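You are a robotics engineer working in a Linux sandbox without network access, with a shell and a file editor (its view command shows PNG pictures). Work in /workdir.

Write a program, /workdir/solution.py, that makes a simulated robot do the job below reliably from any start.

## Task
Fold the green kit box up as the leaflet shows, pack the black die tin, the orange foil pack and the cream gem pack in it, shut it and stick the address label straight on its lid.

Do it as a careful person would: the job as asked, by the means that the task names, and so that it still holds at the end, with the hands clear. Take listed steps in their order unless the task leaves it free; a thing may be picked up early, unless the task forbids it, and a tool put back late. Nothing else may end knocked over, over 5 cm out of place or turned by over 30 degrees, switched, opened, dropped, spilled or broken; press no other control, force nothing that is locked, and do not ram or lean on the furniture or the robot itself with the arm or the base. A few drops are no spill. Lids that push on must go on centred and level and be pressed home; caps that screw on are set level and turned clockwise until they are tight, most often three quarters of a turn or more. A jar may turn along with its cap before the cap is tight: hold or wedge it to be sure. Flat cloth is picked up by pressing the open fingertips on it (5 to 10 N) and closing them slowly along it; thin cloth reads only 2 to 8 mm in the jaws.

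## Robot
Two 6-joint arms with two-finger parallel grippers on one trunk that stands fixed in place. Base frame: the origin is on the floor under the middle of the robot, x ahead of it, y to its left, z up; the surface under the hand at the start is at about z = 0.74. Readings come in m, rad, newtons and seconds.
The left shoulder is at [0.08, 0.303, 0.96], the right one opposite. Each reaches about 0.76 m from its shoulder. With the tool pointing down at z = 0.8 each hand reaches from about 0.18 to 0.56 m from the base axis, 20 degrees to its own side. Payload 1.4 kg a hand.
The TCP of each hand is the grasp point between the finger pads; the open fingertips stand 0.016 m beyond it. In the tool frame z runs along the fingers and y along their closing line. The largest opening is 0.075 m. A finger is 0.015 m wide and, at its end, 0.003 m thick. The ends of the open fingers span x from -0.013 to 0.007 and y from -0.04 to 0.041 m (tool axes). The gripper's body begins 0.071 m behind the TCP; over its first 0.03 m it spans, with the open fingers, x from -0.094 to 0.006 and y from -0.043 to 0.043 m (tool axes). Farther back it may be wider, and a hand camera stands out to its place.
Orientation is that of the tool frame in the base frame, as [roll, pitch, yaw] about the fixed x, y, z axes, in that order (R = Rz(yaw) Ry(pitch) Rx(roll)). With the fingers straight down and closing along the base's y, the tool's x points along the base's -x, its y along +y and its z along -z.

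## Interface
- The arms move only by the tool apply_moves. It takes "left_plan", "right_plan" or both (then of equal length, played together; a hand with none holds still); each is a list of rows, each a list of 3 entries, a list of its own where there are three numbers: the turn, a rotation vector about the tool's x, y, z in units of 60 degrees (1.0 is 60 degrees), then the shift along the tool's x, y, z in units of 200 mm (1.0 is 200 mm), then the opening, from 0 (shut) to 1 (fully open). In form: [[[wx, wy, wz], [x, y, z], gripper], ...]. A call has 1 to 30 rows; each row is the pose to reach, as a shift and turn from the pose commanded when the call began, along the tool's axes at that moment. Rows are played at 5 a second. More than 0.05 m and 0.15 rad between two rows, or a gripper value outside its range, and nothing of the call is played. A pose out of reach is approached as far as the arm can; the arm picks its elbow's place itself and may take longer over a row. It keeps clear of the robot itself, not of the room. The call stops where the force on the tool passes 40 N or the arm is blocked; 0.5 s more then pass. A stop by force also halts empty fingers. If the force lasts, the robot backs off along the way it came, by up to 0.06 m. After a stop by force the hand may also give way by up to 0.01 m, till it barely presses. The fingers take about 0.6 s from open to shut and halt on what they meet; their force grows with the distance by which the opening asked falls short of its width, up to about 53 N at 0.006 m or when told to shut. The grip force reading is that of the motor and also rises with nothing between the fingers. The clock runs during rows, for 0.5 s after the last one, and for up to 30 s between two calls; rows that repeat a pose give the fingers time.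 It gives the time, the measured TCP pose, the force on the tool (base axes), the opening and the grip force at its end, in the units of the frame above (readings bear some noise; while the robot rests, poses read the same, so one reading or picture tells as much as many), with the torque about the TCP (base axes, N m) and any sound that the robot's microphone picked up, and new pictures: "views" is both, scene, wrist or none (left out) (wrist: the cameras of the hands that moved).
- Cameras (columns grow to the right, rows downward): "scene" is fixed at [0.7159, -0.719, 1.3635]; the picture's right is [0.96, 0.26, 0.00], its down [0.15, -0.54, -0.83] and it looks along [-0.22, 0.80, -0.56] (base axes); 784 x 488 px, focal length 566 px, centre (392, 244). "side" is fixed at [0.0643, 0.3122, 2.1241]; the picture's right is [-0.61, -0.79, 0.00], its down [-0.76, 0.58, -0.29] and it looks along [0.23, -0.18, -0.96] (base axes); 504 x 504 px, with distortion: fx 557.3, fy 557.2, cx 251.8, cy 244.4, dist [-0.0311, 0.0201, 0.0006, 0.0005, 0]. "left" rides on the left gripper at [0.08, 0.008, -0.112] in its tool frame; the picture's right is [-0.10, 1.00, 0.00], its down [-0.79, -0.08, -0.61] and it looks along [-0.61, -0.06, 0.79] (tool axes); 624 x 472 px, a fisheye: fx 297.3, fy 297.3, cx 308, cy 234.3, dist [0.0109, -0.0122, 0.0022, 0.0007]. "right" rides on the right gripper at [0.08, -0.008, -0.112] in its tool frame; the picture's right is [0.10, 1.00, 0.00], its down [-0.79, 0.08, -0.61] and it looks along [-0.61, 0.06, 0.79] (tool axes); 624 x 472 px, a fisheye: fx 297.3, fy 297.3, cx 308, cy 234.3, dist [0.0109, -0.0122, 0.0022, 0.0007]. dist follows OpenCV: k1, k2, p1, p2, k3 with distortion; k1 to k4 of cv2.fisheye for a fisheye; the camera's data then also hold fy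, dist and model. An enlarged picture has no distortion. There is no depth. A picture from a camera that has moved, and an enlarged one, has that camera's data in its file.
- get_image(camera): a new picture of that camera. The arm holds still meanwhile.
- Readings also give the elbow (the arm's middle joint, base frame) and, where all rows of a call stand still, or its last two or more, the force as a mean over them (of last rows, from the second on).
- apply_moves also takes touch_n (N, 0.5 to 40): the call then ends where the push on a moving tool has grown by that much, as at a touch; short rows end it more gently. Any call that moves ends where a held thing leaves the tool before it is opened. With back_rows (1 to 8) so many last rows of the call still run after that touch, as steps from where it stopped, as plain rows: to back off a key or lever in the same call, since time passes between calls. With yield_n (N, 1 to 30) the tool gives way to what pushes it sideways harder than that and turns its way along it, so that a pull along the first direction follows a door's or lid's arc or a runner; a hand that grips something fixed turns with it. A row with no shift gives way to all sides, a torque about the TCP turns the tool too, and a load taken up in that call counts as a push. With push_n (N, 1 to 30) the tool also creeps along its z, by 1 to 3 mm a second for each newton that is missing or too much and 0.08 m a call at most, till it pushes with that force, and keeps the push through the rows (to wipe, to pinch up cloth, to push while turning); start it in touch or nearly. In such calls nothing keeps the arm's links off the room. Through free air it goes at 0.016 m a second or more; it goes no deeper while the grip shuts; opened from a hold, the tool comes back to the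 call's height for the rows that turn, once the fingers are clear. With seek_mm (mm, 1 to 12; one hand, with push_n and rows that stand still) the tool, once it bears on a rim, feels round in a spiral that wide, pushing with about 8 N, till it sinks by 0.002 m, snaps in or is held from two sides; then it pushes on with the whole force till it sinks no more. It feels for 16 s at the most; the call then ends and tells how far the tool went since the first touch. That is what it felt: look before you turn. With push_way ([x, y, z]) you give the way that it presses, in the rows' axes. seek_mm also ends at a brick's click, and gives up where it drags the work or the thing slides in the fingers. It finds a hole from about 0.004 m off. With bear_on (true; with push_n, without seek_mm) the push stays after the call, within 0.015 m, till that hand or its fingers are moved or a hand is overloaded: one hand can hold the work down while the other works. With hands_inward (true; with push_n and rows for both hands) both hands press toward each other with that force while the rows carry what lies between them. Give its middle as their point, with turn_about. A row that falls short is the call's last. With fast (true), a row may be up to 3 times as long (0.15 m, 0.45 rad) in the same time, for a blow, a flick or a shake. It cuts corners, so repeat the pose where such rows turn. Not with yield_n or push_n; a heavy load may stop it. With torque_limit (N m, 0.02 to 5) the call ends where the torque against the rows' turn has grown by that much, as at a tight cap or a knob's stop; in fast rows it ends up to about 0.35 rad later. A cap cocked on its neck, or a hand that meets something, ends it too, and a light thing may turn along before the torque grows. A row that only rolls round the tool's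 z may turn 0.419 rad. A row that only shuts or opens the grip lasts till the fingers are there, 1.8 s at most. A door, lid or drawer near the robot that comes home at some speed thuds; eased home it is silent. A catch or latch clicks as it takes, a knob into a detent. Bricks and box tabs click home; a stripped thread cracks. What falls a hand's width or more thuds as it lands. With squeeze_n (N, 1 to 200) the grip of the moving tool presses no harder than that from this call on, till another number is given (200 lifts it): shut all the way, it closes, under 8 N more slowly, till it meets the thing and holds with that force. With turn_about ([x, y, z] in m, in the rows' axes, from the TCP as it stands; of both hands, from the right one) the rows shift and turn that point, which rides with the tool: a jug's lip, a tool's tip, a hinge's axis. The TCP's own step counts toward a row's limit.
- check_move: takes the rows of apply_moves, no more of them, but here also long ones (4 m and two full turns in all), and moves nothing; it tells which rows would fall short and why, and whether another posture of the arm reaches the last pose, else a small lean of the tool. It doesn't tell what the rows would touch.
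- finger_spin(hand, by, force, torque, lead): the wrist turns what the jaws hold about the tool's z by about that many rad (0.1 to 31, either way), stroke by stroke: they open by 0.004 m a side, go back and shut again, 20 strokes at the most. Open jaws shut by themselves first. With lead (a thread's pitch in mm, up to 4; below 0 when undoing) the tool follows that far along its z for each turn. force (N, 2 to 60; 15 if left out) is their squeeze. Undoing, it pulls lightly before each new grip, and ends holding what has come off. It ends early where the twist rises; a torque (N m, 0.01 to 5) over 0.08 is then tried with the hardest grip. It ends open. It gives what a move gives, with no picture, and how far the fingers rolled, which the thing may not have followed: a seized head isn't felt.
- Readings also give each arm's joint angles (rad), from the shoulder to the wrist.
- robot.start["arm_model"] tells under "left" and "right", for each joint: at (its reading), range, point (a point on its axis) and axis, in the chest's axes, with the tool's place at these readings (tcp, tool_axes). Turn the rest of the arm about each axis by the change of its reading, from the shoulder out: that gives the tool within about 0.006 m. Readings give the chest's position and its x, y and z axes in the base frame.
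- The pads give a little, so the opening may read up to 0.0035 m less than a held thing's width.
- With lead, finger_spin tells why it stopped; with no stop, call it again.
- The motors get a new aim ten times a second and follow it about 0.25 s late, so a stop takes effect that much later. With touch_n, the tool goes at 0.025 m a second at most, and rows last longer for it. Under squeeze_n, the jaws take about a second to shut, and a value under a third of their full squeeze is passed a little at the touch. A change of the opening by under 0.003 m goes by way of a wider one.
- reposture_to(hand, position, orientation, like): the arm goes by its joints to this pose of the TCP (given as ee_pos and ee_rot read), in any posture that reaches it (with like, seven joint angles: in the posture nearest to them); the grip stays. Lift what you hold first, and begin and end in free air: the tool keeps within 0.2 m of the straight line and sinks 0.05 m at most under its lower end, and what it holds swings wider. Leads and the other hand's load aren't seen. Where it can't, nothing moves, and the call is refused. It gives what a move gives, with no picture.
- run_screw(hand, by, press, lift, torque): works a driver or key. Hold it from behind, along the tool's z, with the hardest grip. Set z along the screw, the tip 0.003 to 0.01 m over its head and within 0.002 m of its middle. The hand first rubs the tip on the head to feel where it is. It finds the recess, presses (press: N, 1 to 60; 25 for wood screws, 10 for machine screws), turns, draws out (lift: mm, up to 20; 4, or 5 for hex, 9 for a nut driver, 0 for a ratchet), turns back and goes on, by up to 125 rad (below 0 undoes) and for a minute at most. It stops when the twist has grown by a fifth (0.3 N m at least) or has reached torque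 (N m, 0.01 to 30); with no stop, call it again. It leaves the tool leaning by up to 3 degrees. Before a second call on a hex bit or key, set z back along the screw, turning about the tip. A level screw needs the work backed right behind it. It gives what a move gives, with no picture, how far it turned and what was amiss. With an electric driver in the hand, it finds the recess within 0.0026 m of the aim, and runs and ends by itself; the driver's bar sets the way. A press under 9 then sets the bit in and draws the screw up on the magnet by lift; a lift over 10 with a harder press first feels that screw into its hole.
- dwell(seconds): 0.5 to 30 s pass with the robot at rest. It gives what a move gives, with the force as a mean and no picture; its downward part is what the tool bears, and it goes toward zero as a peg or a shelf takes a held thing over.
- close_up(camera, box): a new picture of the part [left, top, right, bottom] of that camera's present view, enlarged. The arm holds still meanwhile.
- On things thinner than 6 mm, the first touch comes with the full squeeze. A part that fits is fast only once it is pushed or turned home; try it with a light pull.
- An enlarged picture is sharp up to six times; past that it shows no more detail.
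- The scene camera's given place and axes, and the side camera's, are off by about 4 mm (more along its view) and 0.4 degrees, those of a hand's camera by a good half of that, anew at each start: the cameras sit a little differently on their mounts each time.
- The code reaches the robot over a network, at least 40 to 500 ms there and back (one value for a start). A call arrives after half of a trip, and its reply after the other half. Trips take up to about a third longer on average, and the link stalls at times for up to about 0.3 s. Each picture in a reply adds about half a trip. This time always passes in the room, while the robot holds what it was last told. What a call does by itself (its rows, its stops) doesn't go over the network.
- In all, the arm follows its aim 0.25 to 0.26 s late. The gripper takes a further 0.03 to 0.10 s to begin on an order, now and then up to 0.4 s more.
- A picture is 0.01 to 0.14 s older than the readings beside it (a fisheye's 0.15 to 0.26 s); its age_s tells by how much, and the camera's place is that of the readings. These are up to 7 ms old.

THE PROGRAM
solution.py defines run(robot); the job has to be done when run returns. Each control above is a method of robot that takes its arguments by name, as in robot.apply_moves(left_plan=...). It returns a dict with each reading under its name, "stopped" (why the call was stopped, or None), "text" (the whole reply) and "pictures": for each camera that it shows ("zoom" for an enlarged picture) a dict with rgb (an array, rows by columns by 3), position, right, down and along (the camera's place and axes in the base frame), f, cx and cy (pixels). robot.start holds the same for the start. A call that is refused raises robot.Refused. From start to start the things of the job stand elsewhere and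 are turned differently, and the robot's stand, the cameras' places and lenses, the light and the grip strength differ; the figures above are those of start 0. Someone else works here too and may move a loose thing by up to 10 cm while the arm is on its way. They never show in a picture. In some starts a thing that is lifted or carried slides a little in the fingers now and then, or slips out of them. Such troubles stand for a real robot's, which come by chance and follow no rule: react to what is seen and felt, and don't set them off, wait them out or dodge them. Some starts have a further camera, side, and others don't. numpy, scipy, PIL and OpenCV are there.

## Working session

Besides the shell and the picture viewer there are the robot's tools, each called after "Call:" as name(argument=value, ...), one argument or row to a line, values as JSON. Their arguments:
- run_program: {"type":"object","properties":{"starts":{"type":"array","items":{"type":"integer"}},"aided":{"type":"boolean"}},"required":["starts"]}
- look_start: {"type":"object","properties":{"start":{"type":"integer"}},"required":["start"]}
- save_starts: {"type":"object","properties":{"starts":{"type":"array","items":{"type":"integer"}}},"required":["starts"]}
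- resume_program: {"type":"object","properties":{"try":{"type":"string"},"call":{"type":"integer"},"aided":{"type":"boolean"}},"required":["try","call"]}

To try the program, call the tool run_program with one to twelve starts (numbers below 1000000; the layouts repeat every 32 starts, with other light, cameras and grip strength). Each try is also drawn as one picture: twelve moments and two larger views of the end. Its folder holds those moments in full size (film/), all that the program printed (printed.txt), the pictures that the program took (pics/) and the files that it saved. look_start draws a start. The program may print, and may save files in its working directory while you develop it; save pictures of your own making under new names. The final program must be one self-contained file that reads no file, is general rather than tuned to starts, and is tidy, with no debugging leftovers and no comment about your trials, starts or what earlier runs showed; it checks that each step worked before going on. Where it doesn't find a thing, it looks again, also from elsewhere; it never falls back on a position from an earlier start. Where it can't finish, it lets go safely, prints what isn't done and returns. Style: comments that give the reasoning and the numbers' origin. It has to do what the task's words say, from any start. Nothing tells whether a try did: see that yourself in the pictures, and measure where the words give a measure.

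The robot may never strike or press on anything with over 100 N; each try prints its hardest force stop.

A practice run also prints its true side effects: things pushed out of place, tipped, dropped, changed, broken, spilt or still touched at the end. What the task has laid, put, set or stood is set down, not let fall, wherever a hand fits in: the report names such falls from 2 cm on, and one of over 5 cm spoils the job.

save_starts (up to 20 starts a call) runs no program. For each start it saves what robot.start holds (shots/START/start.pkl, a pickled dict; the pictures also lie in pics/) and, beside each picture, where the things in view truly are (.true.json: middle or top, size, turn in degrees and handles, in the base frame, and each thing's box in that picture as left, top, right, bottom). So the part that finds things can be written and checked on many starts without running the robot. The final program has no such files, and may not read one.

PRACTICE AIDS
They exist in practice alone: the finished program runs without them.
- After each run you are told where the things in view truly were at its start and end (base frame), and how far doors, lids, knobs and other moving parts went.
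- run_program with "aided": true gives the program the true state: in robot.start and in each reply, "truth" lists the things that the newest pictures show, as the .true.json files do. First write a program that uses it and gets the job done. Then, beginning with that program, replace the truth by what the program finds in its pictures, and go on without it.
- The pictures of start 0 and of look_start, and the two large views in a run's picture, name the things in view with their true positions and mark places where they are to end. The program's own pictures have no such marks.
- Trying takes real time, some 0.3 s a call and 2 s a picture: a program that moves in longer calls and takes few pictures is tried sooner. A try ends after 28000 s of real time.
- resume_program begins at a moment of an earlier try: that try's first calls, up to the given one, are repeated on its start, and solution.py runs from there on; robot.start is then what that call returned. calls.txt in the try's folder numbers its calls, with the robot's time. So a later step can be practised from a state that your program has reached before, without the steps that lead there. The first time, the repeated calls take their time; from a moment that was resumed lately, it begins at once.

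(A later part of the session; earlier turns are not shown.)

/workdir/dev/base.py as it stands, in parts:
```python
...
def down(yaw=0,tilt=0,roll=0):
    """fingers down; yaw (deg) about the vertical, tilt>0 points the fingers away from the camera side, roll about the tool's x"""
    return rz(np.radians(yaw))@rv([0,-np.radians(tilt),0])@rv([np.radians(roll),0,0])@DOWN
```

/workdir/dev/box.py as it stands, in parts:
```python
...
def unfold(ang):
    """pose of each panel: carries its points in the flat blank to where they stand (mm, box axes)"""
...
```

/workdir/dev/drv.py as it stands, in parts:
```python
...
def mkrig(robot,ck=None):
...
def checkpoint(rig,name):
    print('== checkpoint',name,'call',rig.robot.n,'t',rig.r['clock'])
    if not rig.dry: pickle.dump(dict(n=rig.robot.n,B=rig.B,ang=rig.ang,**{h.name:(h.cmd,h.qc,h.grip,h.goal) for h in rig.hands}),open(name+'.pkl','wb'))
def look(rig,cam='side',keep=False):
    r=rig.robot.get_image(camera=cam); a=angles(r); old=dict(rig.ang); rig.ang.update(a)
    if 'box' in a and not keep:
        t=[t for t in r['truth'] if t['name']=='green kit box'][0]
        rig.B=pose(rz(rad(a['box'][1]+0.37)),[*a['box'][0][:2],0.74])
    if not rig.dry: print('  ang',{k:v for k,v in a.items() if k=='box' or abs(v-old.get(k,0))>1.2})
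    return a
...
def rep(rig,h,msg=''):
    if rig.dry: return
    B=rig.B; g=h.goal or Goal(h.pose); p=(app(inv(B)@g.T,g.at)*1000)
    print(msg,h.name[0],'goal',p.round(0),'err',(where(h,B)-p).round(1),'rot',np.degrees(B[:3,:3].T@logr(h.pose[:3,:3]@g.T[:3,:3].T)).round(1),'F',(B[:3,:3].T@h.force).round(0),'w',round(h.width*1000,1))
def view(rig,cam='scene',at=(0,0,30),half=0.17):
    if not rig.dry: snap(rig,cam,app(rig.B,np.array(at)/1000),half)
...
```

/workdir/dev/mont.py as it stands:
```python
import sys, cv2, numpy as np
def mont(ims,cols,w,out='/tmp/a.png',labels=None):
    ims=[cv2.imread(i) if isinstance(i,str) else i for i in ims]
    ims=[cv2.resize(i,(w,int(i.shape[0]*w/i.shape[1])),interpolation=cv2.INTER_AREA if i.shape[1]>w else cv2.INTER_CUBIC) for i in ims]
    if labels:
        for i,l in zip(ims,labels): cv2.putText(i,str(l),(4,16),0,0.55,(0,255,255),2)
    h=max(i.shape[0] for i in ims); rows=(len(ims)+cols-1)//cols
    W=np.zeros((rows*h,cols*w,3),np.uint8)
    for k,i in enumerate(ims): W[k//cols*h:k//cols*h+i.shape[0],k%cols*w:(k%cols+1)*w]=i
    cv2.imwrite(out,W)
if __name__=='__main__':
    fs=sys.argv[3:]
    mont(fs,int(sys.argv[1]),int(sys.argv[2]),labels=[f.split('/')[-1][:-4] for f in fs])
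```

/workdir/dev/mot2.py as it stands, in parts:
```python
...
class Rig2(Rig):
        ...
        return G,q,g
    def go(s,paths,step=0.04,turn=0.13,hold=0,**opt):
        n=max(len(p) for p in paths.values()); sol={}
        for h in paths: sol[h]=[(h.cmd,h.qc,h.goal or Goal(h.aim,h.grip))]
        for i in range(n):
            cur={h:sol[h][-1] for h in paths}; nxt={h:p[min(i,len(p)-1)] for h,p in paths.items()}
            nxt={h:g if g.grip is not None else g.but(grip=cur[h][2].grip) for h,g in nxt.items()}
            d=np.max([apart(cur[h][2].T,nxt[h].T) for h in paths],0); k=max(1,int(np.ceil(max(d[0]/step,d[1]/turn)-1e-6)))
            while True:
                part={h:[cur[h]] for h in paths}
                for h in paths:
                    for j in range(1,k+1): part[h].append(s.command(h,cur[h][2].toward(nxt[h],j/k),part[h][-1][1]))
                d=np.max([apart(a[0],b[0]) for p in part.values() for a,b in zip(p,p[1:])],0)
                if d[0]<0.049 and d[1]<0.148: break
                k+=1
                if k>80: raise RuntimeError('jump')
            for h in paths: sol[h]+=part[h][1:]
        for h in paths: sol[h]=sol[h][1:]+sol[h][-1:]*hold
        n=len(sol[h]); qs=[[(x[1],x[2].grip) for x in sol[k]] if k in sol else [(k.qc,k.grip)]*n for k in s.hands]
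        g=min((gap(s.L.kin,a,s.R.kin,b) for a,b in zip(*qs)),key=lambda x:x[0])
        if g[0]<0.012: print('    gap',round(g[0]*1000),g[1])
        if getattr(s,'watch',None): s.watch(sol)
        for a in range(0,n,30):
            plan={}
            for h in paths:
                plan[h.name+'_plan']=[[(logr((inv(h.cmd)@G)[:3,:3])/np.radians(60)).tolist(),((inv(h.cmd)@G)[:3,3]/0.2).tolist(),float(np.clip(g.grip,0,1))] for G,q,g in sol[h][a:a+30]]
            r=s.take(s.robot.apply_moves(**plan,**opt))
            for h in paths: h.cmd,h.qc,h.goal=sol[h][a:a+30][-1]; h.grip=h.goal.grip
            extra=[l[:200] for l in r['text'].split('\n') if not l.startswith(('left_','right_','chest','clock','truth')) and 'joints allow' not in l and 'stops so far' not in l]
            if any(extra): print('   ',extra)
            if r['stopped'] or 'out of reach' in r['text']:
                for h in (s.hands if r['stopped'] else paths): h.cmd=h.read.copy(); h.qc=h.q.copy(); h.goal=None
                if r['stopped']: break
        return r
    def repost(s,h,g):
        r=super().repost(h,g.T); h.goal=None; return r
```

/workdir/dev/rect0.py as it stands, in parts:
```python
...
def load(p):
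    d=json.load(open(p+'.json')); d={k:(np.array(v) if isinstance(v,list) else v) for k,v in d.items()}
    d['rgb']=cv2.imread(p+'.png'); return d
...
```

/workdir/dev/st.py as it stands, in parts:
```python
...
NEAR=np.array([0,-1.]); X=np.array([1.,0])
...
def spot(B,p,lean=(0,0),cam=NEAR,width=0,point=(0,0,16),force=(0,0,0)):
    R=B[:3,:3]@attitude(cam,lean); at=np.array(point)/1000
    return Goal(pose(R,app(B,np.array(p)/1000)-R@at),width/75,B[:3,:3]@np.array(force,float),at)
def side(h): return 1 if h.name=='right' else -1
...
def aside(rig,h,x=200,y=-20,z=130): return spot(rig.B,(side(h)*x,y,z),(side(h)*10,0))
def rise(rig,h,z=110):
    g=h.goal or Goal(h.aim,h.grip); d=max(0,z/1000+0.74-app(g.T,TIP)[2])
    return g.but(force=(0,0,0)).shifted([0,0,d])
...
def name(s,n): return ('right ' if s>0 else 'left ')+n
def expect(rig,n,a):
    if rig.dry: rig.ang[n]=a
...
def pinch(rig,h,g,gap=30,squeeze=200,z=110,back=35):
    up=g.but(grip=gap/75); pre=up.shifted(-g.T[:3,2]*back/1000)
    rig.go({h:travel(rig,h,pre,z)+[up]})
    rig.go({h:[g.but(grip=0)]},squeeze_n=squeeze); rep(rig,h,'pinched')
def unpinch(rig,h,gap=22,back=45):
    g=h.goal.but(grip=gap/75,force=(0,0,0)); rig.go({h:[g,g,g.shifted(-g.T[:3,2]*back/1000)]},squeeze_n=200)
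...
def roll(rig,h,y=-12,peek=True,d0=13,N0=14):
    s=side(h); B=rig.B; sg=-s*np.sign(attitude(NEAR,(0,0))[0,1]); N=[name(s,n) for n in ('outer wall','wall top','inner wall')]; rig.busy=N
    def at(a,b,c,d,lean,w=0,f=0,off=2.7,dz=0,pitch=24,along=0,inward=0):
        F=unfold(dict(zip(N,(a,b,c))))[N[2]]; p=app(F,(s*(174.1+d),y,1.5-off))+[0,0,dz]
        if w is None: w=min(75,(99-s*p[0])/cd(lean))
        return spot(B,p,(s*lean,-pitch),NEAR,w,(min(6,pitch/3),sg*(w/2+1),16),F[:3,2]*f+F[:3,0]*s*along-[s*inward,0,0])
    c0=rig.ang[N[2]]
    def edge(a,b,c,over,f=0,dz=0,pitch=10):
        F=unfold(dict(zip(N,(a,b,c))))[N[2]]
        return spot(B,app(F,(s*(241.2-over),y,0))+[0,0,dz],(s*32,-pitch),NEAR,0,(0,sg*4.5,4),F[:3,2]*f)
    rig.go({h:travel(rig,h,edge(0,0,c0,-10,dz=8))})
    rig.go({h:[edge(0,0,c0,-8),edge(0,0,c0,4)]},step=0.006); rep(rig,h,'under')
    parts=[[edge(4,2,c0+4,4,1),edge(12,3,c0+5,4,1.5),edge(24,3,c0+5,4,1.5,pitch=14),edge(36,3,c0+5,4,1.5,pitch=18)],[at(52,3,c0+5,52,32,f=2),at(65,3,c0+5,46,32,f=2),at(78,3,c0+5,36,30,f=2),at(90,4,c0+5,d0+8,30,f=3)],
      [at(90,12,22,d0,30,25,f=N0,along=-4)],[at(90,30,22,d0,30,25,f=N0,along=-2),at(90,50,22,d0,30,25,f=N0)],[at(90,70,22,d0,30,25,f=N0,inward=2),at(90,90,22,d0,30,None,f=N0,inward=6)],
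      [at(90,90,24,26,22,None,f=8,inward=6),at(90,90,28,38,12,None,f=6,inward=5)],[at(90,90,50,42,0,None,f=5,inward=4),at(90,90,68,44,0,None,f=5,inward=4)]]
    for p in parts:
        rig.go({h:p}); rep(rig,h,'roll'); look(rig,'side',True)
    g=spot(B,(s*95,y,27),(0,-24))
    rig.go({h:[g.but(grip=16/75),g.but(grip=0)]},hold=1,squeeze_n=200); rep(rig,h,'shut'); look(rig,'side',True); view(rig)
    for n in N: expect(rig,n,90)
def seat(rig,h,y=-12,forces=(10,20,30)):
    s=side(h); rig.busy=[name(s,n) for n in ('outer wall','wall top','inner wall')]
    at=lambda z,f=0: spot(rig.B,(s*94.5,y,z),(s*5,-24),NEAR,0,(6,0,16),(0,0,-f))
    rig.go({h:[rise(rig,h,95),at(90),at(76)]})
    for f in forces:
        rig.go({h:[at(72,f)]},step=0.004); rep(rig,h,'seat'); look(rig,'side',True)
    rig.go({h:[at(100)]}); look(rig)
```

View /tmp/a.png

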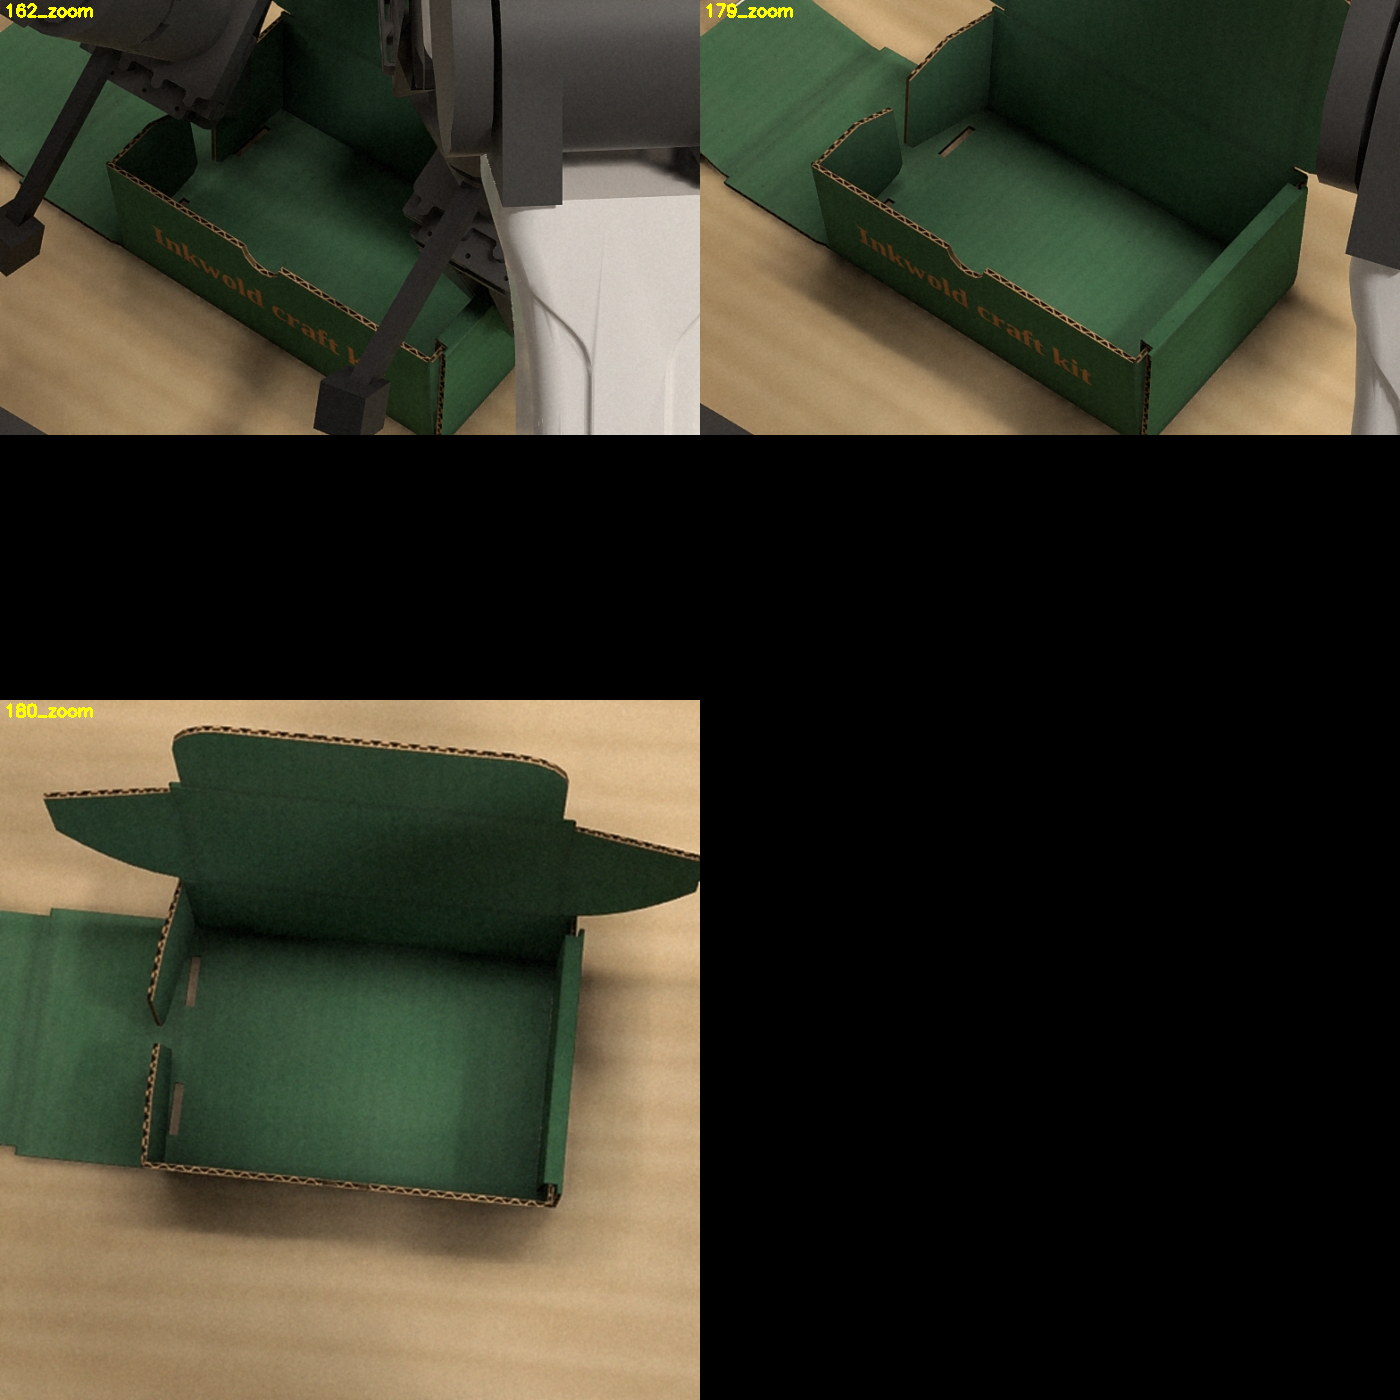

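```bash
cd /workdir
cat >> dev/st.py <<'E'
def hold_front(rig,h,f=10):
    s=side(h); B=rig.B; rig.busy=('front wall',)
    def at(a,f=0): return spot(B,app(unfold({'front wall':a})['front wall'],(s*55,-61.5-42,1.5)),(s*30,a-90),s*X,force=(0,0,-f))
    pinch(rig,h,at(rig.ang['front wall'])); expect(rig,'front wall',90); rig.go({h:[at(90,f/2),at(90,f)]}); rep(rig,h,'front held'); look(rig); rig.busy=()
def clear(rig):
    rig.go({h:[rise(rig,h),aside(rig,h)] for h in rig.hands}); look(rig)
E
cat > solution.py <<'E'
import sys
sys.path.insert(0,'/workdir/dev')
from st import *
def run(robot):
    rig=mkrig(robot,'/workdir/runs/036_start5/seated.pkl')
    unpinch(rig,rig.L,22,60); clear(rig)
    hold_front(rig,rig.R)
    roll(rig,rig.L,y=-16); unpinch(rig,rig.L,30,60); seat(rig,rig.L,forces=(12,18))
    unpinch(rig,rig.R); clear(rig); seat(rig,rig.R,forces=(18,)); clear(rig); checkpoint(rig,'tray'); view(rig)
    print(rig.ang)
if __name__=='__main__': run(Dry())
E
python solution.py | cut -c1-200
python - <<'E'
import json,glob,numpy as np
for s in range(20):
    T={}
    for f in glob.glob(f'/workdir/shots/{s}/pics/*.true.json'):
        d=json.load(open(f)); d=d if isinstance(d,list) else d.get('things',d)
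        for t in d: T[t['name']]=t
    o=[]
    for n in ('black die tin','orange foil pack','cream gem pack'):
        if n not in T: o.append('   -   '); continue
        t=T[n]; p=np.array(t['centre'][:2])-[0.06,0.3]; a=(t['yaw']-np.degrees(np.arctan2(p[1],p[0]))+90)%180-90
        o.append(f"({t['centre'][0]:.2f},{t['centre'][1]:.2f}) r{np.hypot(*p):.2f} a{a:4.0f}")
    print(s,' | '.join(o))
print(T['black die tin'],T['address label'])
E
```

```text
  call 154 roll 154 left {'tip/left front ear': 1}
  call 156 roll 154 left {'tip/left front ear': 1}
  call 158 roll 154 left {'tip/left front ear': 1, 'finger/left front ear': 2}
  call 160 roll 156 left {'tip/left front ear': 0, 'finger/left front ear': 0}
== checkpoint tray call 179 t 0.0
{'box': ([0.386, 0.004, 0.741], -94.0, 0), 'right outer wall': 89.6, 'left outer wall': 90, 'right wall top': 80.9, 'left wall top': 90, 'right inner wall': 98.5, 'right front ear': 89.5, 'left back e
0 (0.54,0.43) r0.50 a  69 | (0.45,0.45) r0.41 a  59 | (0.36,0.46) r0.34 a  48
1 (0.51,0.44) r0.48 a  63 | (0.42,0.46) r0.40 a  52 | (0.34,0.48) r0.33 a  38
2 (0.47,0.26) r0.41 a  41 | (0.42,0.34) r0.36 a  26 | (0.37,0.41) r0.33 a   8
3 (0.47,0.33) r0.41 a -77 | (0.38,0.30) r0.32 a -78 | (0.29,0.28) r0.23 a -77
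4 (0.39,0.43) r0.36 a   7 | (0.43,0.34) r0.37 a  18 | (0.47,0.26) r0.41 a  26
5 (0.51,0.35) r0.45 a  89 | (0.41,0.35) r0.35 a  85 | (0.32,0.35) r0.27 a  79
6 (0.46,0.33) r0.40 a  68 | (0.37,0.36) r0.32 a  56 | (0.29,0.40) r0.25 a  41
7 (0.47,0.56) r0.49 a -25 | (0.48,0.47) r0.45 a -17 | (0.49,0.38) r0.44 a -10
8 (0.44,0.42) r0.40 a -16 | (0.43,0.32) r0.38 a  -7 | (0.43,0.23) r0.38 a   3
9 (0.32,0.52) r0.34 a -36 | (0.33,0.43) r0.29 a -24 | (0.33,0.34) r0.27 a -10
10 (0.29,0.53) r0.33 a  21 | (0.38,0.48) r0.37 a  32 | (0.46,0.44) r0.42 a  39
11 (0.47,0.47) r0.45 a -59 | (0.41,0.40) r0.37 a -56 | (0.35,0.33) r0.30 a -50
12 (0.52,0.48) r0.49 a -82 | (0.43,0.44) r0.40 a -85 | (0.35,0.40) r0.31 a -87
13 (0.25,0.46) r0.25 a  41 | (0.34,0.44) r0.31 a  51 | (0.43,0.42) r0.39 a  56
14 (0.28,0.41) r0.25 a  59 | (0.38,0.39) r0.33 a  64 | (0.47,0.37) r0.41 a  67
15 (0.41,0.36) r0.36 a -83 | (0.51,0.38) r0.45 a -87 | (0.59,0.40) r0.54 a  88
16 (0.31,0.61) r0.40 a   6 | (0.39,0.55) r0.41 a  16 | (0.46,0.49) r0.44 a  23
17 (0.47,0.55) r0.48 a -37 | (0.46,0.46) r0.43 a -30 | (0.45,0.37) r0.39 a -22
18 (0.44,0.34) r0.38 a  27 | (0.39,0.42) r0.36 a   9 | (0.35,0.50) r0.35 a -10
19 (0.36,0.34) r0.30 a  80 | (0.45,0.33) r0.39 a  80 | (0.54,0.32) r0.48 a  78
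{'name': 'black die tin', 'centre': [0.357, 0.341, 0.757], 'size': [0.095, 0.052, 0.016], 'yaw': 88.0, 'tilt': 0, 'foot_top_z': [0.749, 0.765], 'box': [174, 175, 248, 217]} {'name': 'address label', 'centre': [0.406, -0.434, 0.815], 'size': [0.06, 0.09, 0.0], 'yaw': -101.0, 'tilt': 0, 'foot_top_z': [0.814, 0.816], 'box': [-29, 260, -14, 284]}
```

Call:
resume_program(
  try="036_start5",
  call=136,
  aided=true,
)

```text
start 5: the program crashed; ended at 330 s after 34 calls; force stops 0; side effects: kit box front is still touched; picture: runs/037_start5/film.png
truly, at the start (base frame, m): green kit box middle [0.387, 0.028, 0.741], turned -84.0 degrees; black die tin middle [0.506, 0.355, 0.757], turned -84.0 degrees; green kit box inside top [0.391, 0.028, 0.743], turned -84.0 degrees; orange foil pack middle [0.411, 0.351, 0.758], turned -87.0 degrees; cream gem pack middle [0.321, 0.347, 0.757], turned -91.0 degrees; address label middle [0.447, -0.397, 0.815], turned -86.0 degrees; label feeder middle [0.485, -0.394, 0.777], turned -86.0 degrees; green kit box left inner wall middle [0.365, 0.235, 0.741], turned to 0.0 degrees (shut 90.0, open 0.0); green kit box left wall top middle [0.369, 0.198, 0.741], turned to 0.0 degrees (shut 90.0, open 0.0); green kit box left outer wall middle [0.373, 0.16, 0.741], turned to 0.0 degrees (shut 90.0, open 0.0); green kit box left front ear middle [0.28, 0.14, 0.741], turned to -0.0 degrees (shut 90.0, open 0.0); kit goods board middle [0.411, 0.351, 0.744], turned -87.0 degrees; green kit box left back ear middle [0.469, 0.16, 0.741], turned to 0.0 degrees (shut 90.0, open 0.0); green kit box right inner wall middle [0.409, -0.179, 0.741], turned to 0.0 degrees (shut 90.0, open 0.0); green kit box front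 wall middle [0.292, 0.018, 0.741], turned to 0.0 degrees (shut 90.0, open 0.0); green kit box right wall top middle [0.405, -0.142, 0.741], turned to 0.0 degrees (shut 90.0, open 0.0)
truly, at the end (base frame, m): green kit box middle [0.389, 0.004, 0.741], turned -94.0 degrees; black die tin middle [0.506, 0.355, 0.757], turned -84.0 degrees; green kit box inside top [0.393, 0.004, 0.743], turned -94.0 degrees; orange foil pack middle [0.411, 0.351, 0.758], turned -87.0 degrees; cream gem pack middle [0.321, 0.347, 0.757], turned -91.0 degrees; address label middle [0.447, -0.397, 0.815], turned -86.0 degrees; green kit box left wall top middle [0.395, 0.099, 0.812], turned to 69.4 degrees (shut 90.0, open 0.0); green kit box right front ear middle [0.348, -0.088, 0.775], turned to 89.6 degrees (shut 90.0, open 0.0); green kit box front wall middle [0.327, 0.008, 0.776], turned to 89.9 degrees (shut 90.0, open 0.0); green kit box right wall top middle [0.382, -0.091, 0.811], turned to 80.8 degrees (shut 90.0, open 0.0); green kit box right inner wall middle [0.382, -0.087, 0.778], turned to 98.6 degrees (shut 90.0, open 0.0); green kit box right outer wall middle [0.382, -0.094, 0.776], turned to 89.6 degrees (shut 90.0, open 0.0); green kit box left inner wall middle [0.395, 0.095, 0.779], turned to 109.1 degrees (shut 90.0, open 0.0); green kit box left outer wall middle [0.396, 0.102, 0.776], turned to 89.9 degrees (shut 90.0, open 0.0); green kit box left front ear middle [0.361, 0.101, 0.775], turned to 89.6 degrees (shut 90.0, open 0.0); green kit box left lid wing middle [0.472, 0.111, 0.87], turned to 0.3 degrees (shut 90.0, open 0.0)
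truly, parts that move: green kit box left inner wall turns from 90 (shut) to 0 (open) degrees: 0 at the start, 0 to 109.3 on the way, 109.1 at the end; green kit box left wall top turns from 90 (shut) to 0 (open) degrees: 0 at the start, -0.1 to 84.6 on the way, 69.4 at the end; green kit box left outer wall turns from 90 (shut) to 0 (open) degrees: 0 at the start, 0 to 90.4 on the way, 89.9 at the end; green kit box left front ear turns from 90 (shut) to 0 (open) degrees: -0 at the start, -0 to 90.4 on the way, 89.6 at the end; green kit box left back ear turns from 90 (shut) to 0 (open) degrees: 0 at the start, 0 to 91.4 on the way, 89.6 at the end; green kit box right inner wall turns from 90 (shut) to 0 (open) degrees: 0 at the start, 0 to 104.1 on the way, 98.6 at the end; green kit box front wall turns from 90 (shut) to 0 (open) degrees: 0 at the start, 0 to 89.9 on the way, 89.9 at the end; green kit box right wall top turns from 90 (shut) to 0 (open) degrees: 0 at the start, 0 to 80.9 on the way, 80.8 at the end
Traceback (most recent call last):
  File "solution.py", line 9, in run
    unpinch(rig,rig.R); clear(rig); seat(rig,rig.R,forces=(18,)); clear(rig); checkpoint(rig,'tray'); view(rig)
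    ~~~~~~~^^^^^^^^^^^
  File "/workdir/dev/st.py", line 108, in unpinch
    g=h.goal.but(grip=gap/75,force=(0,0,0)); rig.go({h:[g,g,g.shifted(-g.T[:3,2]*back/1000)]},squeeze_n=200)
      ^^^^^^^^^^
AttributeError: 'NoneType' object has no attribute 'but'
```

```bash
cd /workdir; d=$(ls -d runs/*|tail -1); cat $d/log.txt | sed "s/'box': (\[\([^]]*\)\], /B(\1 /" | cut -c1-200; tail -1 $d/log.txt; python dev/mont.py 2 700 $d/pics/*zoom.png
```

```text
  ang {B(0.386, 0.004, 0.741 -94.0, 0), 'left back ear': 81.1}
pinched r goal [ 60. -67.  40.] err [-0.5  0.5  1.1] rot [-0.  -0.   0.1] F [ 2. -3.  1.] w 2.5
front held r goal [ 55. -61.  43.] err [ 1.2  0.9 -0.7] rot [-0.1 -0.3 -0.2] F [ 2. -3. 16.] w 2.5
  ang {B(0.388, 0.004, 0.742 -94.0, 0), 'front wall': 89.7, 'back wall': 83.6}
under l goal [-233.  -14.    3.] err [-3.   1.3 -0.1] rot [ 0.2  0.8 -0.2] F [-5.  1.  2.] w 0.0
roll l goal [-194.  -16.   99.] err [ 2.4 -0.6  0.4] rot [ 0.7 -0.1 -0. ] F [-2.  5. -1.] w 0.0
  ang {B(0.388, 0.005, 0.742 -94.0, 0), 'left inner wall': 33.3, 'left wall top': 11.2, 'left outer wall': 25.0}
roll l goal [-92. -16.  98.] err [ 3.4 -2.3  3.8] rot [ 0.1 -1.3 -0.7] F [-1. -1.  3.] w 0.0
  ang {B(0.388, 0.004, 0.741 -94.0, 0), 'left inner wall': 25.3, 'left wall top': 6.8, 'left outer wall': 88.3, 'left front ear': 89.5, 'left back ear': 89.3}
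roll l goal [-92. -16.  89.] err [ 1.3 -8.  -4.2] rot [-1.7  0.1 -0.3] F [-4.  1.  4.] w 24.8
  ang {B(0.388, 0.004, 0.741 -94.0, 0), 'left wall top': 14.0, 'left inner wall': 28.6, 'left outer wall': 90.4, 'left back ear': 90.6}
roll l goal [-82. -16.  81.] err [-1.9 -7.7 -6.1] rot [-1.5  1.  -0.4] F [-3.  1.  7.] w 25.1
  ang {B(0.388, 0.004, 0.741 -94.0, 0), 'left wall top': 60.8, 'left inner wall': 30.1}
    ['stopped in row 2 (left hand): the held thing left the tool; the commanded pose is now the measured one']
roll l goal [-93. -18.  59.] err [0. 0. 0.] rot [0. 0. 0.] F [-1. -1.  0.] w 23.9
  ang {B(0.388, 0.004, 0.741 -94.0, 0), 'left wall top': 73.0, 'left outer wall': 86.9, 'left inner wall': 60.1, 'left back ear': 89.0}
roll l goal [-57. -16.  55.] err [-0.6 -5.2 -3.8] rot [-1.2  0.4 -0.7] F [-3. -3.  1.] w 43.0
  ang {B(0.388, 0.004, 0.741 -94.0, 0), 'left wall top': 69.2, 'left inner wall': 56.7, 'left outer wall': 89.1}
roll l goal [-73. -16.  31.] err [-2.4 -2.7 -1.2] rot [-0.1  0.9  0.2] F [ 0. -0.  5.] w 24.6
  ang {B(0.388, 0.004, 0.741 -94.0, 0), 'left inner wall': 74.9, 'left wall top': 83.6}
shut l goal [-81. -21.  25.] err [0.5 2.7 3.1] rot [0.8 0.4 0.2] F [-0.  1. 13.] w 8.5
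  ang {B(0.388, 0.004, 0.741 -94.0, 0), 'left inner wall': 108.6, 'left wall top': 71.5}
  snap {B(0.388, 0.004, 0.741 -94.0, 0), 'left front ear': 89.8, 'left inner wall': 108.6, 'left outer wall': 90.2, 'left wall top': 71.5, 'right front ear': 89.6, 'left back ear': 89.8, 'front wall':
seat l goal [-94. -12.  72.] err [-3.3 -2.8 -1.2] rot [-0.4  0.9  0.5] F [-2. -3. 23.] w 0.0
  ang {B(0.389, 0.004, 0.741 -94.0, 0), 'left wall top': 69.5}
seat l goal [-94. -12.  72.] err [-3.3 -4.3 -2.6] rot [-0.5  1.   0.3] F [-2. -2. 24.] w 0.0
  ang {B(0.389, 0.004, 0.741 -94.0, 0)}
  ang {B(0.389, 0.004, 0.741 -94.0, 0)}
  ang {'box': ([0.389, 0.004, 0.741], -94.0, 0)}
```

```bash
cd /workdir; python - <<'E'
s=open('dev/st.py').read()
i=s.index("def seat(");j=s.index("def hold_front")
s=s[:i]+'''def seat(rig,h,y=-8,forces=(12,22)):
    s=side(h); rig.busy=[name(s,n) for n in ('outer wall','wall top','inner wall')]
    at=lambda z,f=0: spot(rig.B,(s*90,y,z),(0,-8),s*X,0,force=(0,0,-f))
    rig.go({h:[rise(rig,h,95),at(95),at(79)]})
    for f in forces:
        rig.go({h:[at(73,f/4),at(72,f)]},step=0.004); rep(rig,h,'seat'); look(rig,'side',True)
    rig.go({h:[at(100)]}); look(rig)
def square_front(rig,h):
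    s=side(h); at=lambda y,z,f=0: spot(rig.B,(s*75,y,z),(s*20,-15),s*X,0,force=(0,f,0))
    rig.busy=('front wall',); rig.go({h:[rise(rig,h,100),at(-82,100),at(-82,55)]})
    rig.go({h:[at(-68,55),at(-63,55,3)]},step=0.007); look(rig); rig.go({h:[at(-80,55),at(-80,100)]}); look(rig)
'''+s[j:]
open('dev/st.py','w').write(s)
s=open('dev/mot2.py').read()
s=s.replace("""    def go(s,paths,step=0.04,turn=0.13,hold=0,**opt):
""","""    def go(s,paths,**opt):
        held={h:[h.goal] for h in s.hands if h not in paths and h.goal}
        for k in range(3):
            r=s.go1(paths,**opt)
            if not r['stopped'] or 'left the tool' not in r['text']: break
            done=min(s.done,max(len(p) for p in paths.values())-1)
            paths={**{h:p[min(done,len(p)-1):] for h,p in paths.items()},**held}
        return r
    def go1(s,paths,step=0.04,turn=0.13,hold=0,**opt):
        import re; ends=[]
""").replace("""            for h in paths: sol[h]+=part[h][1:]
""","""            for h in paths: sol[h]+=part[h][1:]
            ends.append(len(sol[h])-1)
""").replace("""                if r['stopped']: break
""","""                if r['stopped']:
                    m=re.search(r'in row (\\d+)',r['text']); s.done=int(np.searchsorted(ends,a+(int(m[1]) if m else 0))); break
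""")
open('dev/mot2.py','w').write(s)
E
cat > solution.py <<'E'
import sys
sys.path.insert(0,'/workdir/dev')
from st import *
def run(robot):
    rig=mkrig(robot,'/workdir/runs/035_start5/rolled.pkl')
    unpinch(rig,rig.R,30,60); square_front(rig,rig.R); seat(rig,rig.R); rig.go({rig.R:[aside(rig,rig.R)]}); look(rig)
    unpinch(rig,rig.L,22,60); clear(rig); checkpoint(rig,'seated')
    hold_front(rig,rig.R)
    roll(rig,rig.L,y=-16); unpinch(rig,rig.L,30,60); seat(rig,rig.L)
    unpinch(rig,rig.R); clear(rig); checkpoint(rig,'tray'); view(rig)
    print(rig.ang)
if __name__=='__main__': run(Dry())
E
python solution.py | cut -c1-200
cat > dev/lg.sh <<'E'
#!/bin/bash
cd /workdir; d=$(ls -d runs/*|tail -1); grep -v "^  snap" $d/log.txt | sed "s/'box': (\[\([^]]*\), 0.74.\], /B(\1 /; s/'//g; s/right /R/g; s/left /L/g; s/  */ /g" | grep -v "${1:-zzz}" | cut -c1-${2:-200}
E
chmod +x dev/lg.sh
```

```text
  call 128 go 28 right {'tip/right inner wall': 4}
    gap 8 [7, 4]
    gap 10 [7, 4]
  call 139 go 28 right {'body/tuck flap': 0, 'finger/lid': 4}
== checkpoint seated call 143 t 0.0
  call 158 go 28 left {'tip/left front ear': 1}
  call 160 go 28 left {'tip/left front ear': 1}
  call 162 go 28 left {'tip/left front ear': 1, 'finger/left front ear': 2}
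  call 164 go 28 left {'tip/left front ear': 0, 'finger/left front ear': 0}
    gap 1 [4, 4]
    gap 2 [4, 4]
    gap 2 [4, 4]
    gap 9 [4, 4]
    gap 7 [4, 4]
  call 175 go 28 left {'body/tuck flap': 0}
== checkpoint tray call 176 t 0.0
{'box': ([0.386, 0.004, 0.741], -94.0, 0), 'right outer wall': 89.8, 'left outer wall': 90, 'right wall top': 76.2, 'left wall top': 90, 'right inner wall': 104.1, 'right front ear': 89.5, 'left back 
```

Call:
resume_program(
  try="035_start5",
  call=125,
  aided=true,
)

```text
start 5: the program ran to its end; ended at 352 s after 53 calls; force stops 0; side effects: none; picture: runs/038_start5/film.png
truly, at the start (base frame, m): green kit box middle [0.387, 0.028, 0.741], turned -84.0 degrees; black die tin middle [0.506, 0.355, 0.757], turned -84.0 degrees; green kit box inside top [0.391, 0.028, 0.743], turned -84.0 degrees; orange foil pack middle [0.411, 0.351, 0.758], turned -87.0 degrees; cream gem pack middle [0.321, 0.347, 0.757], turned -91.0 degrees; address label middle [0.447, -0.397, 0.815], turned -86.0 degrees; label feeder middle [0.485, -0.394, 0.777], turned -86.0 degrees; green kit box left inner wall middle [0.365, 0.235, 0.741], turned to 0.0 degrees (shut 90.0, open 0.0); green kit box left wall top middle [0.369, 0.198, 0.741], turned to 0.0 degrees (shut 90.0, open 0.0); green kit box left outer wall middle [0.373, 0.16, 0.741], turned to 0.0 degrees (shut 90.0, open 0.0); green kit box left front ear middle [0.28, 0.14, 0.741], turned to -0.0 degrees (shut 90.0, open 0.0); kit goods board middle [0.411, 0.351, 0.744], turned -87.0 degrees; green kit box left back ear middle [0.469, 0.16, 0.741], turned to 0.0 degrees (shut 90.0, open 0.0); green kit box right inner wall middle [0.409, -0.179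, 0.741], turned to 0.0 degrees (shut 90.0, open 0.0); green kit box front wall middle [0.292, 0.018, 0.741], turned to 0.0 degrees (shut 90.0, open 0.0); green kit box right wall top middle [0.405, -0.142, 0.741], turned to 0.0 degrees (shut 90.0, open 0.0)
truly, at the end (base frame, m): green kit box middle [0.394, 0.002, 0.741], turned -91.0 degrees; black die tin middle [0.506, 0.355, 0.757], turned -84.0 degrees; green kit box inside top [0.398, 0.002, 0.743], turned -91.0 degrees; orange foil pack middle [0.411, 0.351, 0.758], turned -87.0 degrees; cream gem pack middle [0.321, 0.347, 0.757], turned -91.0 degrees; address label middle [0.447, -0.397, 0.815], turned -86.0 degrees; green kit box right lid wing middle [0.466, -0.113, 0.87], turned to 0.3 degrees (shut 90.0, open 0.0); green kit box left lid wing middle [0.47, 0.113, 0.87], turned to 0.3 degrees (shut 90.0, open 0.0); green kit box left wall top middle [0.395, 0.097, 0.812], turned to 69.5 degrees (shut 90.0, open 0.0); green kit box right wall top middle [0.392, -0.094, 0.811], turned to 90.3 degrees (shut 90.0, open 0.0); green kit box left outer wall middle [0.395, 0.1, 0.776], turned to 89.9 degrees (shut 90.0, open 0.0); green kit box right outer wall middle [0.392, -0.097, 0.776], turned to 89.6 degrees (shut 90.0, open 0.0); green kit box left front ear middle [0.361, 0.097, 0.775], turned to 89.6 degrees (shut 90.0, open 0.0); green kit box left inner wall middle [0.395, 0.093, 0.779], turned to 109.0 degrees (shut 90.0, open 0.0); green kit box right front ear middle [0.358, -0.093, 0.775], turned to 89.5 degrees (shut 90.0, open 0.0); green kit box right inner wall middle [0.392, -0.09, 0.776], turned to 89.1 degrees (shut 90.0, open 0.0)
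truly, parts that move: green kit box left inner wall turns from 90 (shut) to 0 (open) degrees: 0 at the start, 0 to 110.1 on the way, 109 at the end; green kit box left wall top turns from 90 (shut) to 0 (open) degrees: 0 at the start, 0 to 91.4 on the way, 69.5 at the end; green kit box left outer wall turns from 90 (shut) to 0 (open) degrees: 0 at the start, 0 to 90.4 on the way, 89.9 at the end; green kit box left front ear turns from 90 (shut) to 0 (open) degrees: -0 at the start, -0 to 90 on the way, 89.6 at the end; green kit box left back ear turns from 90 (shut) to 0 (open) degrees: 0 at the start, 0 to 91.3 on the way, 89.6 at the end; green kit box right inner wall turns from 90 (shut) to 0 (open) degrees: 0 at the start, 0 to 104.1 on the way, 89.1 at the end; green kit box front wall turns from 90 (shut) to 0 (open) degrees: 0 at the start, 0 to 89.9 on the way, 89.8 at the end; green kit box right wall top turns from 90 (shut) to 0 (open) degrees: 0 at the start, 0 to 90.4 on the way, 90.3 at the end
```

```bash
cd /workdir; dev/lg.sh '^roll' 500
```

```text
 ang {B(0.391, 0.001 -91.0, 0), Lback ear: 88.6, Rinner wall: 102.1, front wall: 89.9}
 ang {B(0.391, 0.001 -91.0, 0)}
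 gap 12 [7, 4]
 [heard: click, click]
seat r goal [90. -8. 72.] err [-1.6 -3.2 -1. ] rot [-0.7 0.4 -0.1] F [-2. 1. 13.] w 0.0
 ang {B(0.391, 0.001 -91.0, 0), Rwall top: 82.3, Rinner wall: 97.1}
seat r goal [90. -8. 72.] err [-1.5 -3.4 -2.7] rot [-1. 0.5 -0.2] F [-2. 0. 19.] w 0.0
 ang {B(0.391, 0.001 -91.0, 0), Rwall top: 90.4, Rinner wall: 89.0}
 ang {B(0.391, 0.001 -91.0, 0)}
 ang {B(0.391, 0.001 -91.0, 0)}
 ang {B(0.391, 0.001 -91.0, 0), Lback ear: 81.1}
== checkpoint seated call 143 t 298.3
pinched r goal [ 55. -62. 43.] err [ 1.3 0.4 -1. ] rot [-0.2 -0.2 0. ] F [ 1. -1. 0.] w 2.3
front held r goal [ 55. -62. 43.] err [ 2.9 0.4 -1.9] rot [-0. -0.5 -0.1] F [ 3. -3. 8.] w 2.3
 ang {B(0.393, 0.002 -91.0, 0), back wall: 84.3}
under l goal [-233. -14. 3.] err [-2.6 0.9 -0.6] rot [-0.1 0.4 -0.1] F [-1. -3. 5.] w 0.0
 ang {B(0.393, 0.002 -91.0, 0), Linner wall: 31.5, Lwall top: 10.0, Louter wall: 24.9}
 ang {B(0.393, 0.002 -91.0, 0), Linner wall: 25.1, Lwall top: 6.7, Louter wall: 88.4, Lfront ear: 89.5, Lback ear: 89.3}
 ang {B(0.393, 0.002 -91.0, 0), Lwall top: 13.8, Linner wall: 35.2, Louter wall: 90.4}
 ang {B(0.393, 0.002 -91.0, 0), Lwall top: 43.3, Linner wall: 38.1}
 ang {B(0.393, 0.002 -91.0, 0), Lwall top: 84.1, Louter wall: 87.4, Linner wall: 45.4}
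 ang {B(0.393, 0.002 -91.0, 0), Lwall top: 86.7, Linner wall: 37.6}
 ang {B(0.393, 0.002 -91.0, 0), Linner wall: 66.8, Louter wall: 90.2, Lwall top: 91.4}
shut l goal [-81. -21. 25.] err [0.7 4.7 4.4] rot [1.4 0.1 0.2] F [-5. -5. 12.] w 8.5
 ang {B(0.394, 0.002 -91.0, 0), Linner wall: 110.1, Lwall top: 69.9}
 gap 0 [4, 4]
 gap 1 [4, 4]
seat l goal [-90. -8. 72.] err [-0.3 -2.3 0.9] rot [-0.7 -0.2 0.2] F [-3. -4. 12.] w 0.0
 ang {B(0.394, 0.002 -91.0, 0)}
 gap 1 [4, 4]
seat l goal [-90. -8. 72.] err [-0.7 -2.7 -0.3] rot [-0.8 0.3 0.2] F [-1. -2. 22.] w 0.0
 ang {B(0.394, 0.002 -91.0, 0)}
 gap 9 [4, 4]
 ang {B(0.394, 0.002 -91.0, 0)}
 gap 7 [4, 4]
 ang {B(0.394, 0.002 -91.0, 0)}
== checkpoint tray call 177 t 350.4
{B(0.394, 0.002 -91.0, 0), Router wall: 89.6, Louter wall: 89.9, Rwall top: 90.3, Lwall top: 69.5, Rinner wall: 89.1, Rfront ear: 89.5, Lback ear: 89.6, Lfront ear: 89.6, Linner wall: 109.0, Rback ear: 89.6, front wall: 89.8, back wall: 84.3, Rlid wing: 0.3, lid: 0.2, Llid wing: 0.3}
```

```bash
cd /workdir
python - <<'E'
s=open('dev/st.py').read()
i=s.index("    g=spot(B,(s*95,y,27),(0,-24))");j=s.index("def seat(")
s=s[:i]+'''def squeeze(rig,h,y=-12):
    s=side(h); at=lambda z,w=0,f=0: spot(rig.B,(s*95,y,z),(0,-24),NEAR,w,force=(0,0,-f))
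    rig.go({h:[at(28,16),at(26,0)]},squeeze_n=30); rep(rig,h,'shut'); look(rig,'side',True)
    rig.go({h:[at(24,0,4),at(22,0,8),at(19,0,8)]},squeeze_n=8); rep(rig,h,'eased'); look(rig,'side',True)
    for n in ('outer wall','wall top','inner wall'): expect(rig,name(s,n),90)
'''+s[j:]
s=s.replace("rig.go({h:p}); rep(rig,h,'roll'); look(rig,'side',True)","rig.go({h:p}); rep(rig,h,'roll')\n    look(rig,'side',True)")
open('dev/st.py','w').write(s)
E
cat > solution.py <<'E'
import sys
sys.path.insert(0,'/workdir/dev')
from st import *
def run(robot):
    rig=mkrig(robot,'/workdir/runs/038_start5/seated.pkl')
    hold_front(rig,rig.R)
    roll(rig,rig.L,y=-16); checkpoint(rig,'rolled2'); squeeze(rig,rig.L,-16); unpinch(rig,rig.L,30,60); seat(rig,rig.L)
    unpinch(rig,rig.R); clear(rig); checkpoint(rig,'tray'); view(rig)
    print(rig.ang)
if __name__=='__main__': run(Dry())
E
python solution.py | tail -3| cut -c1-200
```

```text
  call 171 go 28 left {'body/tuck flap': 0}
== checkpoint tray call 172 t 0.0
{'box': ([0.391, 0.001, 0.741], -91.0, 0), 'right outer wall': 89.6, 'left outer wall': 90, 'right wall top': 90.4, 'left wall top': 90, 'right inner wall': 89.1, 'right front ear': 89.5, 'left back e
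```

Call:
resume_program(
  try="038_start5",
  call=143,
  aided=true,
)

```text
start 5: the program ran to its end; ended at 349 s after 30 calls; force stops 0; side effects: none; picture: runs/039_start5/film.png
truly, at the start (base frame, m): green kit box middle [0.387, 0.028, 0.741], turned -84.0 degrees; black die tin middle [0.506, 0.355, 0.757], turned -84.0 degrees; green kit box inside top [0.391, 0.028, 0.743], turned -84.0 degrees; orange foil pack middle [0.411, 0.351, 0.758], turned -87.0 degrees; cream gem pack middle [0.321, 0.347, 0.757], turned -91.0 degrees; address label middle [0.447, -0.397, 0.815], turned -86.0 degrees; label feeder middle [0.485, -0.394, 0.777], turned -86.0 degrees; green kit box left inner wall middle [0.365, 0.235, 0.741], turned to 0.0 degrees (shut 90.0, open 0.0); green kit box left wall top middle [0.369, 0.198, 0.741], turned to 0.0 degrees (shut 90.0, open 0.0); green kit box left outer wall middle [0.373, 0.16, 0.741], turned to 0.0 degrees (shut 90.0, open 0.0); green kit box left front ear middle [0.28, 0.14, 0.741], turned to -0.0 degrees (shut 90.0, open 0.0); kit goods board middle [0.411, 0.351, 0.744], turned -87.0 degrees; green kit box left back ear middle [0.469, 0.16, 0.741], turned to 0.0 degrees (shut 90.0, open 0.0); green kit box right inner wall middle [0.409, -0.179, 0.741], turned to 0.0 degrees (shut 90.0, open 0.0); green kit box front wall middle [0.292, 0.018, 0.741], turned to 0.0 degrees (shut 90.0, open 0.0); green kit box right wall top middle [0.405, -0.142, 0.741], turned to 0.0 degrees (shut 90.0, open 0.0)
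truly, at the end (base frame, m): green kit box middle [0.391, 0.001, 0.741], turned -91.0 degrees; black die tin middle [0.506, 0.355, 0.757], turned -84.0 degrees; green kit box inside top [0.395, 0.001, 0.743], turned -91.0 degrees; orange foil pack middle [0.411, 0.351, 0.758], turned -87.0 degrees; cream gem pack middle [0.321, 0.347, 0.757], turned -91.0 degrees; address label middle [0.447, -0.397, 0.815], turned -86.0 degrees; green kit box right lid wing middle [0.463, -0.113, 0.87], turned to 0.4 degrees (shut 90.0, open 0.0); green kit box left lid wing middle [0.468, 0.113, 0.87], turned to 0.3 degrees (shut 90.0, open 0.0); green kit box left wall top middle [0.393, 0.096, 0.811], turned to 90.0 degrees (shut 90.0, open 0.0); green kit box right wall top middle [0.389, -0.094, 0.811], turned to 90.3 degrees (shut 90.0, open 0.0); green kit box left outer wall middle [0.393, 0.1, 0.776], turned to 89.6 degrees (shut 90.0, open 0.0); green kit box right outer wall middle [0.389, -0.097, 0.776], turned to 89.6 degrees (shut 90.0, open 0.0); green kit box left front ear middle [0.359, 0.097, 0.775], turned to 89.5 degrees (shut 90.0, open 0.0); green kit box right front ear middle [0.355, -0.093, 0.775], turned to 89.5 degrees (shut 90.0, open 0.0); green kit box left inner wall middle [0.393, 0.093, 0.777], turned to 89.4 degrees (shut 90.0, open 0.0); green kit box right inner wall middle [0.389, -0.09, 0.776], turned to 89.1 degrees (shut 90.0, open 0.0)
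truly, parts that move: green kit box left inner wall turns from 90 (shut) to 0 (open) degrees: 0 at the start, 0 to 99.7 on the way, 89.4 at the end; green kit box left wall top turns from 90 (shut) to 0 (open) degrees: 0 at the start, 0 to 91 on the way, 90 at the end; green kit box left outer wall turns from 90 (shut) to 0 (open) degrees: 0 at the start, 0 to 90.4 on the way, 89.6 at the end; green kit box left front ear turns from 90 (shut) to 0 (open) degrees: -0 at the start, -0 to 90 on the way, 89.5 at the end; green kit box left back ear turns from 90 (shut) to 0 (open) degrees: 0 at the start, 0 to 91.3 on the way, 89.5 at the end; green kit box right inner wall turns from 90 (shut) to 0 (open) degrees: 0 at the start, 0 to 104.1 on the way, 89.1 at the end; green kit box front wall turns from 90 (shut) to 0 (open) degrees: 0 at the start, 0 to 89.9 on the way, 89.5 at the end; green kit box right wall top turns from 90 (shut) to 0 (open) degrees: 0 at the start, 0 to 90.4 on the way, 90.3 at the end
```

```bash
cd /workdir; dev/lg.sh '^roll\|gap' 500
```

```text
pinched r goal [ 55. -62. 43.] err [ 1.4 1.2 -1.1] rot [-0.3 -0.1 0.1] F [ 2. -3. 1.] w 2.3
front held r goal [ 55. -62. 43.] err [ 2.6 0.9 -2.1] rot [ 0. -0.3 -0. ] F [-1. 2. 10.] w 2.3
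 ang {B(0.393, 0.002 -91.0, 0), back wall: 84.3}
under l goal [-233. -14. 3.] err [-2.2 0.7 -0.1] rot [ 0.2 0.3 -0.2] F [-2. -1. 2.] w 0.0
 ang {B(0.393, 0.002 -91.0, 0), Linner wall: 67.1, Lfront ear: 89.5, Louter wall: 89.4, Lwall top: 91.0, Lback ear: 89.7}
== checkpoint rolled2 call 157 t 323.9
shut l goal [-81. -21. 24.] err [4.4 4.4 4.8] rot [ 1. -0.9 0.5] F [-4. -5. 14.] w 16.3
 ang {B(0.393, 0.001 -91.0, 0), Linner wall: 96.8, Lwall top: 73.9}
 [heard: click, click]
eased l goal [-95. -16. 19.] err [0.7 4.1 2.6] rot [1. 0.1 0.1] F [-0. -1. 13.] w 9.2
 ang {B(0.393, 0.001 -91.0, 0), Linner wall: 99.7, Lwall top: 80.6}
seat l goal [-90. -8. 72.] err [-0.6 -3.4 -0.1] rot [-0.7 0.1 0.3] F [ 1. 1. 13.] w 0.0
 ang {B(0.393, 0.001 -91.0, 0)}
seat l goal [-90. -8. 72.] err [-0.6 -3.8 -2. ] rot [-1.1 0.1 0.4] F [ 1. 2. 20.] w 0.0
 ang {B(0.393, 0.001 -91.0, 0), Lwall top: 89.9, Linner wall: 89.5}
 ang {B(0.393, 0.001 -91.0, 0)}
 ang {B(0.391, 0.001 -91.0, 0)}
== checkpoint tray call 172 t 347.0
{B(0.391, 0.001 -91.0, 0), Router wall: 89.6, Louter wall: 89.6, Rwall top: 90.3, Lwall top: 90.0, Rinner wall: 89.1, Rfront ear: 89.5, Lback ear: 89.5, Lfront ear: 89.5, Linner wall: 89.4, Rback ear: 89.6, front wall: 89.5, back wall: 84.3, Rlid wing: 0.4, lid: 0.2, Llid wing: 0.3}
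```

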